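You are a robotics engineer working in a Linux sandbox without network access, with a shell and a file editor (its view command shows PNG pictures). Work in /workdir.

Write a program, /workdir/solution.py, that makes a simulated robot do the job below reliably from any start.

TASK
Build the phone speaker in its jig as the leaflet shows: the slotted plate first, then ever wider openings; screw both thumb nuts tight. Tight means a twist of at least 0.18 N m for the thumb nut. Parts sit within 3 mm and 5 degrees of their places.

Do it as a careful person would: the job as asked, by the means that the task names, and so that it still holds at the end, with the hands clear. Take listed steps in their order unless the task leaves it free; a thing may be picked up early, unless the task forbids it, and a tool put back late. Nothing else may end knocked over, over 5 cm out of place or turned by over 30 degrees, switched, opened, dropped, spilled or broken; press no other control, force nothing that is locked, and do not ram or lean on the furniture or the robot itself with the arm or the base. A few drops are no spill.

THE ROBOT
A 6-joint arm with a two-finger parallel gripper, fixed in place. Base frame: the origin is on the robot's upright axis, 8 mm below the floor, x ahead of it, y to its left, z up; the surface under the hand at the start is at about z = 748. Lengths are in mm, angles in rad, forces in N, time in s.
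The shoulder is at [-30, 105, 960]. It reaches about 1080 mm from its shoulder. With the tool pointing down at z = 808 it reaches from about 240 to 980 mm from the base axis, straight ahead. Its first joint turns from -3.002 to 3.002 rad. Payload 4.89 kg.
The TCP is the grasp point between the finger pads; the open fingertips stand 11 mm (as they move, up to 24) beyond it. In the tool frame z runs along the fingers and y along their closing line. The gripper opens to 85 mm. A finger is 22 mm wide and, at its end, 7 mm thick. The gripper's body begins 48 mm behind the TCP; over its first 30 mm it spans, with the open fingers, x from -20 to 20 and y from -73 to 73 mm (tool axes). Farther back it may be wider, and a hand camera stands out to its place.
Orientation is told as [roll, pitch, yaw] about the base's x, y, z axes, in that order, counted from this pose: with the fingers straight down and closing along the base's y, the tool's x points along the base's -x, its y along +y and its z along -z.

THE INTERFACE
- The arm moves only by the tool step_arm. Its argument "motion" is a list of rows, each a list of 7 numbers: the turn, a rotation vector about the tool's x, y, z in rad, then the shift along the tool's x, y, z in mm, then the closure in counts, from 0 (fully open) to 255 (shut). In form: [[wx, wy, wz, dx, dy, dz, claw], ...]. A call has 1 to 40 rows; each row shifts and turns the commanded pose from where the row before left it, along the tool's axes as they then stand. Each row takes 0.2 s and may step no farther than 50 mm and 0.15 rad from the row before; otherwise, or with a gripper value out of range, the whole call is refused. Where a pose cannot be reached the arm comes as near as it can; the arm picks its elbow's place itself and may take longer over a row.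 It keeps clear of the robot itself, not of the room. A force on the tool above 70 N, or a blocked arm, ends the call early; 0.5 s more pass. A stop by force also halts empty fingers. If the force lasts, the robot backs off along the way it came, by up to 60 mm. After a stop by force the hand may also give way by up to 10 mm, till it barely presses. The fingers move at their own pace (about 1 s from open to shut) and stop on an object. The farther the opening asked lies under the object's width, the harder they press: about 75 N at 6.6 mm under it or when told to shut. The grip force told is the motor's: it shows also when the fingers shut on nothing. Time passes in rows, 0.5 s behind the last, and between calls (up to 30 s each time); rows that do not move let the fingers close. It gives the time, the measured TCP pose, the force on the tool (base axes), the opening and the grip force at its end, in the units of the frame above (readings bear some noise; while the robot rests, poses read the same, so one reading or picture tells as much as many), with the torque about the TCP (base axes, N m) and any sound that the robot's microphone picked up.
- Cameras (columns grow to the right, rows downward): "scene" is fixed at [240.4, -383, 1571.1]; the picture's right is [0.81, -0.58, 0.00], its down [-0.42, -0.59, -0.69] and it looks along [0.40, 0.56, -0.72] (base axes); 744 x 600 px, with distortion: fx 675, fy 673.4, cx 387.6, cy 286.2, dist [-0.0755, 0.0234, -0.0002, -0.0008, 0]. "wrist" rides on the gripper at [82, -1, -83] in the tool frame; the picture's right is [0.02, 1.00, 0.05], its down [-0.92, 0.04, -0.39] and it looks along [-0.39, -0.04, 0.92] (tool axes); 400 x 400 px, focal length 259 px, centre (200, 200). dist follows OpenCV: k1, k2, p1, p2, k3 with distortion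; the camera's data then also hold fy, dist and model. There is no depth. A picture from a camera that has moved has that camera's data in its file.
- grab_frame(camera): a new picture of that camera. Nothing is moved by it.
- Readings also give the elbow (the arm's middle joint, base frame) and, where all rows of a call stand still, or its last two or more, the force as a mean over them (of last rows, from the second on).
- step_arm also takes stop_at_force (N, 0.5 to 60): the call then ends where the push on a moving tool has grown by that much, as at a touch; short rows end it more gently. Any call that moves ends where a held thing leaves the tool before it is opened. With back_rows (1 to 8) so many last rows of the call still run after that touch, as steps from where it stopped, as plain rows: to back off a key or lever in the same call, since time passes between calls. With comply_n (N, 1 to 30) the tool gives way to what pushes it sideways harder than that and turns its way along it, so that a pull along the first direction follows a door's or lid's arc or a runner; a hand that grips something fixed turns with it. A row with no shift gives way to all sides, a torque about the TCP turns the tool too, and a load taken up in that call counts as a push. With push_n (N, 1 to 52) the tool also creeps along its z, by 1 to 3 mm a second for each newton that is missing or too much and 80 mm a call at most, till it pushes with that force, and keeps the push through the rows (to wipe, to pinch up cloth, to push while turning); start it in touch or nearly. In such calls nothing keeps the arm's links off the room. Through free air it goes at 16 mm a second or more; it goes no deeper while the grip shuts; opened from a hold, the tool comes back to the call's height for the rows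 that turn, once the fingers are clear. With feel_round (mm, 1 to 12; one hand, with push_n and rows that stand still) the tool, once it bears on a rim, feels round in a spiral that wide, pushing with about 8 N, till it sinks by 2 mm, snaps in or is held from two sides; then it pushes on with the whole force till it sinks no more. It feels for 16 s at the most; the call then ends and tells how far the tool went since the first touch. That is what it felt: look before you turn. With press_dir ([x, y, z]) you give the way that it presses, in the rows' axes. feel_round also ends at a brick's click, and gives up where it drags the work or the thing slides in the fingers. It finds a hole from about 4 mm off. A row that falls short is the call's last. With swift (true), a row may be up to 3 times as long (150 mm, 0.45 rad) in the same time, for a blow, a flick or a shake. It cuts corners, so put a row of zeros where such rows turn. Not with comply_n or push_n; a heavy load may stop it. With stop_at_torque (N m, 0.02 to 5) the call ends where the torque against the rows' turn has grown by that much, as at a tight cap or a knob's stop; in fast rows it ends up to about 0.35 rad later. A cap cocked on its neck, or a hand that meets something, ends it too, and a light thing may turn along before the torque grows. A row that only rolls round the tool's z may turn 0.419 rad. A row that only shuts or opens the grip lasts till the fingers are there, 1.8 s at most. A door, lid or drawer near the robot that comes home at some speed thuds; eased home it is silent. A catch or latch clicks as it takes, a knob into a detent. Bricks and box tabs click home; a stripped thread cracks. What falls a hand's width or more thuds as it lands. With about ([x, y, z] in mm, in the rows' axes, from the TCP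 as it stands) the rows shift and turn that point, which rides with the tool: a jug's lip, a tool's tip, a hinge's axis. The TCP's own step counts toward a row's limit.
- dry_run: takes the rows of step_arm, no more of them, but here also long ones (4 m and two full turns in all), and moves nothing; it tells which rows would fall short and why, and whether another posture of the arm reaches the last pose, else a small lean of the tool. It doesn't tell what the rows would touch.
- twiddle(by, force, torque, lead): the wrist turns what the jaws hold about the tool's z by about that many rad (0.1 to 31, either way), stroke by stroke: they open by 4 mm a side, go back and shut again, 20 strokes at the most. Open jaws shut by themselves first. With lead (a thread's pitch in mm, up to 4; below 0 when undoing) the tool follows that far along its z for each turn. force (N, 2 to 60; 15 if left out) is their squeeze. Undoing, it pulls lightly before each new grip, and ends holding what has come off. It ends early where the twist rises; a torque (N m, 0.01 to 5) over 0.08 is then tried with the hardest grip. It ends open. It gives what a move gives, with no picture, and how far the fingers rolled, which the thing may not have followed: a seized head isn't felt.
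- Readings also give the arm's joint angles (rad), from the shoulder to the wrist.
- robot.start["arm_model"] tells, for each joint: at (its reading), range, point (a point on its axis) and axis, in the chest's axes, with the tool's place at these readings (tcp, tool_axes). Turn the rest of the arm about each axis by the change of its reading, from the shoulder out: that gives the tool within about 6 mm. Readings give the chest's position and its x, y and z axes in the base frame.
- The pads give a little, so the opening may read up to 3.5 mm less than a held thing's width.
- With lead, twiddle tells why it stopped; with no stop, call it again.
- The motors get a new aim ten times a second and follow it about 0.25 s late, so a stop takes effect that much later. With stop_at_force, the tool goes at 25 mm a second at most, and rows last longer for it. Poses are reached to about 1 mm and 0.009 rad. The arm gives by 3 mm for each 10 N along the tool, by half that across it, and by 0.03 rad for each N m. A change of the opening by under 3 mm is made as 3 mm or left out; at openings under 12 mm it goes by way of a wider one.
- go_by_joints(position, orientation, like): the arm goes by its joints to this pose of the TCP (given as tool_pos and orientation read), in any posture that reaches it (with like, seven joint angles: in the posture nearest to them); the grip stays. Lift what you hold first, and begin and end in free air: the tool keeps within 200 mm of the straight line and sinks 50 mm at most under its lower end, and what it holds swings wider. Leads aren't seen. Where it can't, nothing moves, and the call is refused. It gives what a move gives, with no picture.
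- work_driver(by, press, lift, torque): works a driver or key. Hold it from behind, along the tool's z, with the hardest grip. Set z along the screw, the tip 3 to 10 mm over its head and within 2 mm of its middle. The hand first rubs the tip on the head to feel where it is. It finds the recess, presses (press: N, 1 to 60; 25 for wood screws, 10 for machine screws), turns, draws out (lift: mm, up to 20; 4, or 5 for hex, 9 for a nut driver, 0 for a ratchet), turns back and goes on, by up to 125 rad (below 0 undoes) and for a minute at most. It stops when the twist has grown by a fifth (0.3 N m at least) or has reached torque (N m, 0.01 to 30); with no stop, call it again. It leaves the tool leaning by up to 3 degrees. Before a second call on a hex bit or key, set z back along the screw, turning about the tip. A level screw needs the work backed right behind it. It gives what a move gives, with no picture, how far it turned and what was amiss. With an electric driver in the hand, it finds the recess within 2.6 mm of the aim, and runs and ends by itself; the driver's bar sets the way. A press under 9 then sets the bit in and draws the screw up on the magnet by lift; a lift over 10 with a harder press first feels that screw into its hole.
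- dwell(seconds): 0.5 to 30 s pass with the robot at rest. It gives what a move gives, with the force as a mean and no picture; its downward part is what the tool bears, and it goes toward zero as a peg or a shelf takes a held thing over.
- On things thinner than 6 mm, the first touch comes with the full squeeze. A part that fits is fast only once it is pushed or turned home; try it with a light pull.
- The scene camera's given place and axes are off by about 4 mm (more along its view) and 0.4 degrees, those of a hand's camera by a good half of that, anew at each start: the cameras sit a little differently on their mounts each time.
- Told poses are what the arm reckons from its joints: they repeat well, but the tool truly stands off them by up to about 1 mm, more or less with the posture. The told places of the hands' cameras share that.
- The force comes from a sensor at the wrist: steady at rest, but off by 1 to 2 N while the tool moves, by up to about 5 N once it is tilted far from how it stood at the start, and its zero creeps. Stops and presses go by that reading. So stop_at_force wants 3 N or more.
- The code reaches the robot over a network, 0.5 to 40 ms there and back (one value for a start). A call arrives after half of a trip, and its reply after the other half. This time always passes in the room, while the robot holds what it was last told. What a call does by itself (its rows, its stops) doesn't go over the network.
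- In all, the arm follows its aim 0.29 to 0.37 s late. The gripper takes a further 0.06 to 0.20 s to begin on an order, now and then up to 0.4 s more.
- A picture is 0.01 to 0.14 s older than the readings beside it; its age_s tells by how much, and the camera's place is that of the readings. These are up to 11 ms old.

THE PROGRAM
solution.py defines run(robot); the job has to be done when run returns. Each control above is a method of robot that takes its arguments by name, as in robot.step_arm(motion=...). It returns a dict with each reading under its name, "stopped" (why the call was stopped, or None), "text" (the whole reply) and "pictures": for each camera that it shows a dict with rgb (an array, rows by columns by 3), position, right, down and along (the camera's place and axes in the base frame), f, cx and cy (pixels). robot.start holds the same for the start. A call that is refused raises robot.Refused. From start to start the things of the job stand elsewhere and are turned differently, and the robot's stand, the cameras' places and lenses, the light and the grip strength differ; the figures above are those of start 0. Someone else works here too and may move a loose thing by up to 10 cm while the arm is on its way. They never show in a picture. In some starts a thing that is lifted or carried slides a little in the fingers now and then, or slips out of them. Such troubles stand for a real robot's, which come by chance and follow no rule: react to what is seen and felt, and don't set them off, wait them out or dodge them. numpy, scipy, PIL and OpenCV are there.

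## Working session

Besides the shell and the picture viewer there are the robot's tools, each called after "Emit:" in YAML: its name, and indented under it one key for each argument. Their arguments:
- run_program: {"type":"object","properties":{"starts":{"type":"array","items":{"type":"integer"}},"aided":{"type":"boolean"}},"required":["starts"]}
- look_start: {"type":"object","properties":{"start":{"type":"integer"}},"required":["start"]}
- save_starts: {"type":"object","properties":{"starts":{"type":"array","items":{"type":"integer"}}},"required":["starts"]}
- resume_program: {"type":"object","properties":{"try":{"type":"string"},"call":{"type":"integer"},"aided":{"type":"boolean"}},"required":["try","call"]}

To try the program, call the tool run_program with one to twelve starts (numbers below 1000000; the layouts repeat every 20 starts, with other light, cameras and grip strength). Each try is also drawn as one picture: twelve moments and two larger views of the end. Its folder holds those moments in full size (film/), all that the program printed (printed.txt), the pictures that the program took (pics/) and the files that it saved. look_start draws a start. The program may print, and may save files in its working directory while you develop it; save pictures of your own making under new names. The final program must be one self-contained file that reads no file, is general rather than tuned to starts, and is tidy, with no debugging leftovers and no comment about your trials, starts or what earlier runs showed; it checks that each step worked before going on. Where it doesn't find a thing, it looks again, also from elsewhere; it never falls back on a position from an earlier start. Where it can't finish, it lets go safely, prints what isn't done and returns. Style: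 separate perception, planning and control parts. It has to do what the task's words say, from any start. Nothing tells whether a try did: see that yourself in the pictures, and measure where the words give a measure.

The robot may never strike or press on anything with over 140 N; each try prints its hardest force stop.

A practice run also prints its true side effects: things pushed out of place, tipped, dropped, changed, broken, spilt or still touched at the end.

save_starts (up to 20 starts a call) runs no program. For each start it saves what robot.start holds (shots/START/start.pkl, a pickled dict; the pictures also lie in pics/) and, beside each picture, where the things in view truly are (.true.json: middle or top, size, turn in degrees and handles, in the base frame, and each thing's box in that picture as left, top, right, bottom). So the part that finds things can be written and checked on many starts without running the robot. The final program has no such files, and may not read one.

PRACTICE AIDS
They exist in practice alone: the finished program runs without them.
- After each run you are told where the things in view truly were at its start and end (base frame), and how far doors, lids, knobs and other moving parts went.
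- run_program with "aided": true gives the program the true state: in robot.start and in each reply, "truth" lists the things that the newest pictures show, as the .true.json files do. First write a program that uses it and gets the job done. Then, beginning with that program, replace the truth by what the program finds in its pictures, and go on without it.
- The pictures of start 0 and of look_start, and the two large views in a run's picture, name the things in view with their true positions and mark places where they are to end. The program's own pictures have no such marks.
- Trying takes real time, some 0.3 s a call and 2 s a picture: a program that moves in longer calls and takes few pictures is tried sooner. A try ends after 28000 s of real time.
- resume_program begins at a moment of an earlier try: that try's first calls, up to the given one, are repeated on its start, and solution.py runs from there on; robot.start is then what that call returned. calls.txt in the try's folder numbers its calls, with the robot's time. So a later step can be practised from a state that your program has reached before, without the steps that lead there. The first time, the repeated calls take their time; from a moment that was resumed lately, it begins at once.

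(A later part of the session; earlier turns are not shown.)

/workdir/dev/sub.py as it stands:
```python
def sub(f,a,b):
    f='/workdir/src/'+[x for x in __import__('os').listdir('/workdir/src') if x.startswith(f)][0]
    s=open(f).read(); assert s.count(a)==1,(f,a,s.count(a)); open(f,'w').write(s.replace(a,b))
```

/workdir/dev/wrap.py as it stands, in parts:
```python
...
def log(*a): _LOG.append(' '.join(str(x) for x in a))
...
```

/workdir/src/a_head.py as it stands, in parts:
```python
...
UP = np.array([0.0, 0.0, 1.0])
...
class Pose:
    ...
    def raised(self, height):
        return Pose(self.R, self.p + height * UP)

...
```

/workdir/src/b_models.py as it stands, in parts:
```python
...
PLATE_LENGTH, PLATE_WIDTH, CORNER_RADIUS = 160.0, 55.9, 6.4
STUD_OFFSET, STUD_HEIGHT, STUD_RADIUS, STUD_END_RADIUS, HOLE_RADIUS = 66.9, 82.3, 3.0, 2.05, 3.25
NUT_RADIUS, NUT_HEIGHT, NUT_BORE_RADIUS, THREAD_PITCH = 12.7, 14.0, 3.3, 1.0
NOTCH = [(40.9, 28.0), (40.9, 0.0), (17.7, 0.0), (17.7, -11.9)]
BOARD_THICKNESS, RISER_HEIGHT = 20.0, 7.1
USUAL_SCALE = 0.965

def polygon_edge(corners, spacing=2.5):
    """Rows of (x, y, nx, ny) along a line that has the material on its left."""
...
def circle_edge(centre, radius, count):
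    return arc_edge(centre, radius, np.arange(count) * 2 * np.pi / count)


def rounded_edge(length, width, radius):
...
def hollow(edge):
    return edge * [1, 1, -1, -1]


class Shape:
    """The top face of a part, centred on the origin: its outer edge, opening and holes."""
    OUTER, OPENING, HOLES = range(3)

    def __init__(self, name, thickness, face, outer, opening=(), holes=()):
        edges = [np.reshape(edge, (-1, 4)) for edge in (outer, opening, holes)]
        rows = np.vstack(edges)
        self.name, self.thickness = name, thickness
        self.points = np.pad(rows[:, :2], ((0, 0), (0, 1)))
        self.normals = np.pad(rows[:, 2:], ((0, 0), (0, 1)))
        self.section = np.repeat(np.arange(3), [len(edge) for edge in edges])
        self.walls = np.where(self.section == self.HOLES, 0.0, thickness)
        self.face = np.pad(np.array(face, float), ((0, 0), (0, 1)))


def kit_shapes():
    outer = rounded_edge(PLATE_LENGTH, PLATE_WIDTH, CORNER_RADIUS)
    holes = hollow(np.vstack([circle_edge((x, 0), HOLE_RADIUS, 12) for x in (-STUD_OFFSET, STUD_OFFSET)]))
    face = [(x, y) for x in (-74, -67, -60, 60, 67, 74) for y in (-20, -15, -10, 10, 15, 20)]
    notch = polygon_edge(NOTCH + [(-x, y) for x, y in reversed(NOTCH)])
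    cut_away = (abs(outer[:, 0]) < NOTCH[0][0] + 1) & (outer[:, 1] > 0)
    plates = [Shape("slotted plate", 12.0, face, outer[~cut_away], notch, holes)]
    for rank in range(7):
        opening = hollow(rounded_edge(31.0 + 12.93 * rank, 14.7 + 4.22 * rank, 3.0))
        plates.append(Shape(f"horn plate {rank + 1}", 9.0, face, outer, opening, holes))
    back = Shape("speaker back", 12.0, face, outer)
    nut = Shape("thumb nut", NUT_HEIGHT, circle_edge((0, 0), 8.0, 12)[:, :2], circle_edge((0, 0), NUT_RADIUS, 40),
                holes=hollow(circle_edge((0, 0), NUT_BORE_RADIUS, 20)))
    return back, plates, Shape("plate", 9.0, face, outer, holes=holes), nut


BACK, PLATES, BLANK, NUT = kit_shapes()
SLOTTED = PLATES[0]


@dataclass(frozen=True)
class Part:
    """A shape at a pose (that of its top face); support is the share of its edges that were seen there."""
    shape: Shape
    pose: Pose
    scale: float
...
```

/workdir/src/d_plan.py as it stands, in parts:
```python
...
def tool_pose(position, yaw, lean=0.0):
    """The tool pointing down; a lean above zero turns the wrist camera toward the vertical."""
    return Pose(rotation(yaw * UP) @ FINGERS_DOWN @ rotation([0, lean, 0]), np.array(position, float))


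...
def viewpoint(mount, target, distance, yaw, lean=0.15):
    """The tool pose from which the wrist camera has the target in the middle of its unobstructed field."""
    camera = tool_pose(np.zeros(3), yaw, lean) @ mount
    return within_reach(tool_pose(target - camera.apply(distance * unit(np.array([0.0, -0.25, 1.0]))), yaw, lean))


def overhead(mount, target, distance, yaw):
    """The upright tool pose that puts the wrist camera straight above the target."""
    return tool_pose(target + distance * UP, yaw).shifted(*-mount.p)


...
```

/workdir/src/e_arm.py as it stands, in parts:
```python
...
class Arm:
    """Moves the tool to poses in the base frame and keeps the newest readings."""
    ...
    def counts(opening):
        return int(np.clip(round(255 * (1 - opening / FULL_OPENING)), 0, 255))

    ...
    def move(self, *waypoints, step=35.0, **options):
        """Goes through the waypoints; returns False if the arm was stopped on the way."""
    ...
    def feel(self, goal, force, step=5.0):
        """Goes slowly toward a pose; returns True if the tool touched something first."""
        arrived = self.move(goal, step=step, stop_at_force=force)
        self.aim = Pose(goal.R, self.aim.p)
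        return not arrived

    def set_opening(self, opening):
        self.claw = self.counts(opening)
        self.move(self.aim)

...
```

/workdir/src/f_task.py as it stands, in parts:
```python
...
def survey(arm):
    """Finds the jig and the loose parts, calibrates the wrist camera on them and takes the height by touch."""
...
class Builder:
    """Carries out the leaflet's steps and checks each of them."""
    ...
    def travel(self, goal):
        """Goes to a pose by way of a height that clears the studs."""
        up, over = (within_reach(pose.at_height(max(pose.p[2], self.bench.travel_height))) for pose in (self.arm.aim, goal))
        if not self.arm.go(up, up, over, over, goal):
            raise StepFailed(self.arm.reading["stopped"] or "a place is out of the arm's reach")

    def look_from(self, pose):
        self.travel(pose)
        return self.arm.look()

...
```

```bash
cd /workdir && cp -r src bak/src_pre15 && python - <<'E'
exec(open('dev/sub.py').read())
sub('b','''NUT_RADIUS, NUT_HEIGHT, NUT_BORE_RADIUS, THREAD_PITCH = 12.7, 14.0, 3.3, 1.0
''','''NUT_RADIUS, NUT_HEIGHT, NUT_BORE_RADIUS, KNOB_HEIGHT, COLLAR_RADIUS, THREAD_PITCH = 12.7, 14.0, 3.3, 10.5, 8.0, 1.0
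''')
sub('b','''BOARD_THICKNESS, RISER_HEIGHT = 20.0, 7.1
''','''BOARD_END, BOARD_FRONT, BOARD_REAR, BOARD_THICKNESS, RISER_HEIGHT = 365.0, -55.0, 235.0, 20.0, 7.1
''')
s=open('src/b_models.py').read()
a=s.index('class Shape:'); b=s.index('@dataclass(frozen=True)\nclass Part')
s=s[:a]+'''class Shape:
    """A part as it is seen from above, with the middle of its top at the origin.

    `face` has points that show its colour, `blocks` covers its material with rectangles (x0, y0, x1, y1),
    and `down` is the direction in it that has to point down when it is put on.
    """
    OUTER, INNER, HOLES = range(3)

    def __init__(self, name, thickness, face, blocks, outer, inner=(), holes=(), down=-UP):
        edges = [np.reshape(edge, (-1, 4)) for edge in (outer, inner, holes)]
        rows = np.vstack(edges)
        self.name, self.thickness, self.down = name, thickness, np.array(down)
        self.face = np.pad(np.array(face, float), ((0, 0), (0, 1)))
        self.blocks = [((x0, y0, -thickness), (x1, y1, 0.0)) for x0, y0, x1, y1 in blocks]
        self.points = np.pad(rows[:, :2], ((0, 0), (0, 1)))
        self.normals = np.pad(rows[:, 2:], ((0, 0), (0, 1)))
        self.section = np.repeat(np.arange(3), [len(edge) for edge in edges])
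        self.walls = np.where(self.section == self.HOLES, 0.0, thickness)

    def with_relief(self, heights, walls):
        """Sets, for each edge point, its height and how far the wall goes down from it."""
        self.points[:, 2], self.walls = heights, walls
        return self


def plate_shapes():
    """The speaker's back, a plate whose opening is not known yet, and the plates in the leaflet's order."""
    a, b = PLATE_LENGTH / 2, PLATE_WIDTH / 2
    outer = rounded_edge(PLATE_LENGTH, PLATE_WIDTH, CORNER_RADIUS)
    holes = hollow(np.vstack([circle_edge((x, 0), HOLE_RADIUS, 12) for x in (-STUD_OFFSET, STUD_OFFSET)]))
    face = list(product((-74, -67, -60, 60, 67, 74), (-20, -15, -10, 10, 15, 20)))
    yield Shape("speaker back", 12.0, face, [(-a, -b, a, b)], outer)
    yield Shape("plate", 9.0, face, [(-a, -b, a, b)], outer, holes=holes)

    (wide, _), _, (narrow, step), (_, bottom) = NOTCH
    blocks = [(-a, -b, a, bottom), (-a, -b, -narrow, step), (narrow, -b, a, step), (-a, -b, -wide, b), (wide, -b, a, b)]
    notch = polygon_edge(NOTCH + [(-x, y) for x, y in reversed(NOTCH)])
    cut_away = (abs(outer[:, 0]) < wide + 1) & (outer[:, 1] > 0)
    yield Shape("slotted plate", 12.0, face, blocks, outer[~cut_away], notch, holes)

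    for rank in range(7):
        x, y = 15.5 + 6.465 * rank, 7.35 + 2.11 * rank
        blocks = [(-a, -b, a, -y), (-a, y, a, b), (-a, -b, -x, b), (x, -b, a, b)]
        yield Shape(f"horn plate {rank + 1}", 9.0, face, blocks, outer, hollow(rounded_edge(2 * x, 2 * y, 3.0)), holes)


def nut_shapes():
    """The thumb nut, a knob with a collar: collar down, collar up, collar toward +x, and lying some other way."""
    r, c, half = NUT_RADIUS, COLLAR_RADIUS, KNOB_HEIGHT / 2
    end = NUT_HEIGHT - half
    knob, collar = circle_edge((0, 0), r, 40), circle_edge((0, 0), c, 24)
    bore = hollow(circle_edge((0, 0), NUT_BORE_RADIUS, 20))
    blocks = [(-0.7 * r, -0.7 * r, 0.7 * r, 0.7 * r)]

    nut = Shape("thumb nut", NUT_HEIGHT, collar[::2, :2], blocks, knob, holes=bore)
    yield nut.with_relief(0.0, np.choose(nut.section, [KNOB_HEIGHT, 0, 0]))

    nut = Shape("upturned thumb nut", NUT_HEIGHT, 0.7 * collar[::2, :2], blocks, knob, collar, bore, down=UP)
    yield nut.with_relief(np.choose(nut.section, [half - end, 0, 0]), np.choose(nut.section, [KNOB_HEIGHT, end - half, 0]))

    knob_outline = polygon_edge([(half, c), (half, r), (-half, r), (-half, -r), (half, -r), (half, -c)], 1.5)
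    collar_outline = polygon_edge([(half, -c), (end, -c), (end, c), (half, c)], 1.5)
    nut = Shape("thumb nut on its side", 2 * r, list(product((-3, 0, 3), (-8, -4, 0, 4, 8))), [(-half, -r, end, r)],
                knob_outline, collar_outline, down=(1, 0, 0))
    rise = np.sqrt(np.maximum(np.choose(nut.section, [r, c]) ** 2 - nut.points[:, 1] ** 2, 0))
    yield nut.with_relief(rise - r, 2 * rise)

    yield Shape("thumb nut lying askew", 20.0, collar[::2, :2], blocks, knob)


BACK, BLANK, *PLATES = plate_shapes()
SLOTTED = PLATES[0]
NUT, UPTURNED, ON_SIDE, ASKEW = NUTS = list(nut_shapes())


'''+s[b:]
open('src/b_models.py','w').write(s)
E
cat > dev/nd.py <<'E'


# data collection: drop nuts and photograph them (aided)
def run(robot):
    arm = Arm(robot); B = Builder(arm, survey(arm)); b = B.bench
    rng = np.random.default_rng(int(abs(b.jig.p).sum() * 100))
    def nuts(): return [t for t in (_REC.shots[-1][3] or []) if t['name'] == 'thumb nut']
    for side in (1, -1):
        near = b.place([side * 300, 30, 0])
        for it in range(9):
            arm.claw = 0
            T = []
            for place in (near, b.place([side * 200, 60, 0]), b.place([side * 400, -50, 0]), b.place([0, -60, 0])):
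                B.look_from(viewpoint(arm.mount, np.array([*place[:2], b.board_height]), 340.0, b.heading))
                T = sorted(nuts(), key=lambda t: np.linalg.norm(np.array(t['centre']) - near))
                if T: break
            if not T: break
            t = T[0]; c = np.array(t['centre'], float); log('NUT', len(_REC.shots) - 1, t)
            yaw = b.heading + rng.uniform(-1, 1)
            arm.claw = arm.counts(40)
            B.look_from(viewpoint(arm.mount, c, 230.0, yaw, lean=0.0))
            B.look_from(overhead(arm.mount, c, 150.0, yaw))
            B.look_from(tool_pose(c + 60 * UP, yaw))
            arm.feel(tool_pose(c + 21 * UP, yaw), 5); arm.move(arm.aim.raised(1)); arm.set_opening(5)
            near = b.place([side * rng.uniform(110, 340), rng.uniform(-60, 90), 0])
            with suppress(StepFailed): B.travel(tool_pose([*near[:2], b.travel_height], b.heading, rng.uniform(-.4, .6)))
            arm.set_opening(50); robot.dwell(seconds=2)
E
grep -n "add_nut \[1\]" -B3 runs/012_start1{04,05,06,08,09,10,11}/log.txt | grep "#" | cut -c1-60; ls runs/008_start100 runs/009_start100; for r in 008_start100 009_start100 009_start101 009_start103 008_start107; do python dev/sum.py runs/$r | cut -c1-200; done
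```

```text
runs/012_start104/log.txt-442-  #244 shot 60 wrist
runs/012_start105/log.txt-404-  #216 shot 55 wrist
runs/012_start106/log.txt-441-  #232 shot 62 wrist
runs/012_start108/log.txt-420-  #213 shot 60 wrist
runs/012_start109/log.txt-391-  #203 shot 55 wrist
runs/012_start110/log.txt-405-  #217 shot 55 wrist
runs/012_start111/log.txt-409-  #219 shot 56 wrist
runs/008_start100:
calls.txt
film
film.png
log.txt
pics
printed.txt
shots.pkl
solution.py
state.pkl

runs/009_start100:
calls.txt
film
film.png
log.txt
pics
printed.txt
shots.pkl
solution.py
state.pkl
== 008_start100 real 40.7 |0
== 009_start100 real 329. |0 |1 |2 |3 |4 |5 |6 |7 |nut1
== 009_start101 real 368. |0 |1 h(-2.0 0.2 -0.0 p0.6 s0.91)#52 |2 |3 |4 |5 |6 |7 PECK |nut1
== 009_start103 real 326. |0 |1 |2 |3 |4 |5 |6 |7 |nut1
== 008_start107 real 40.0 |0
```

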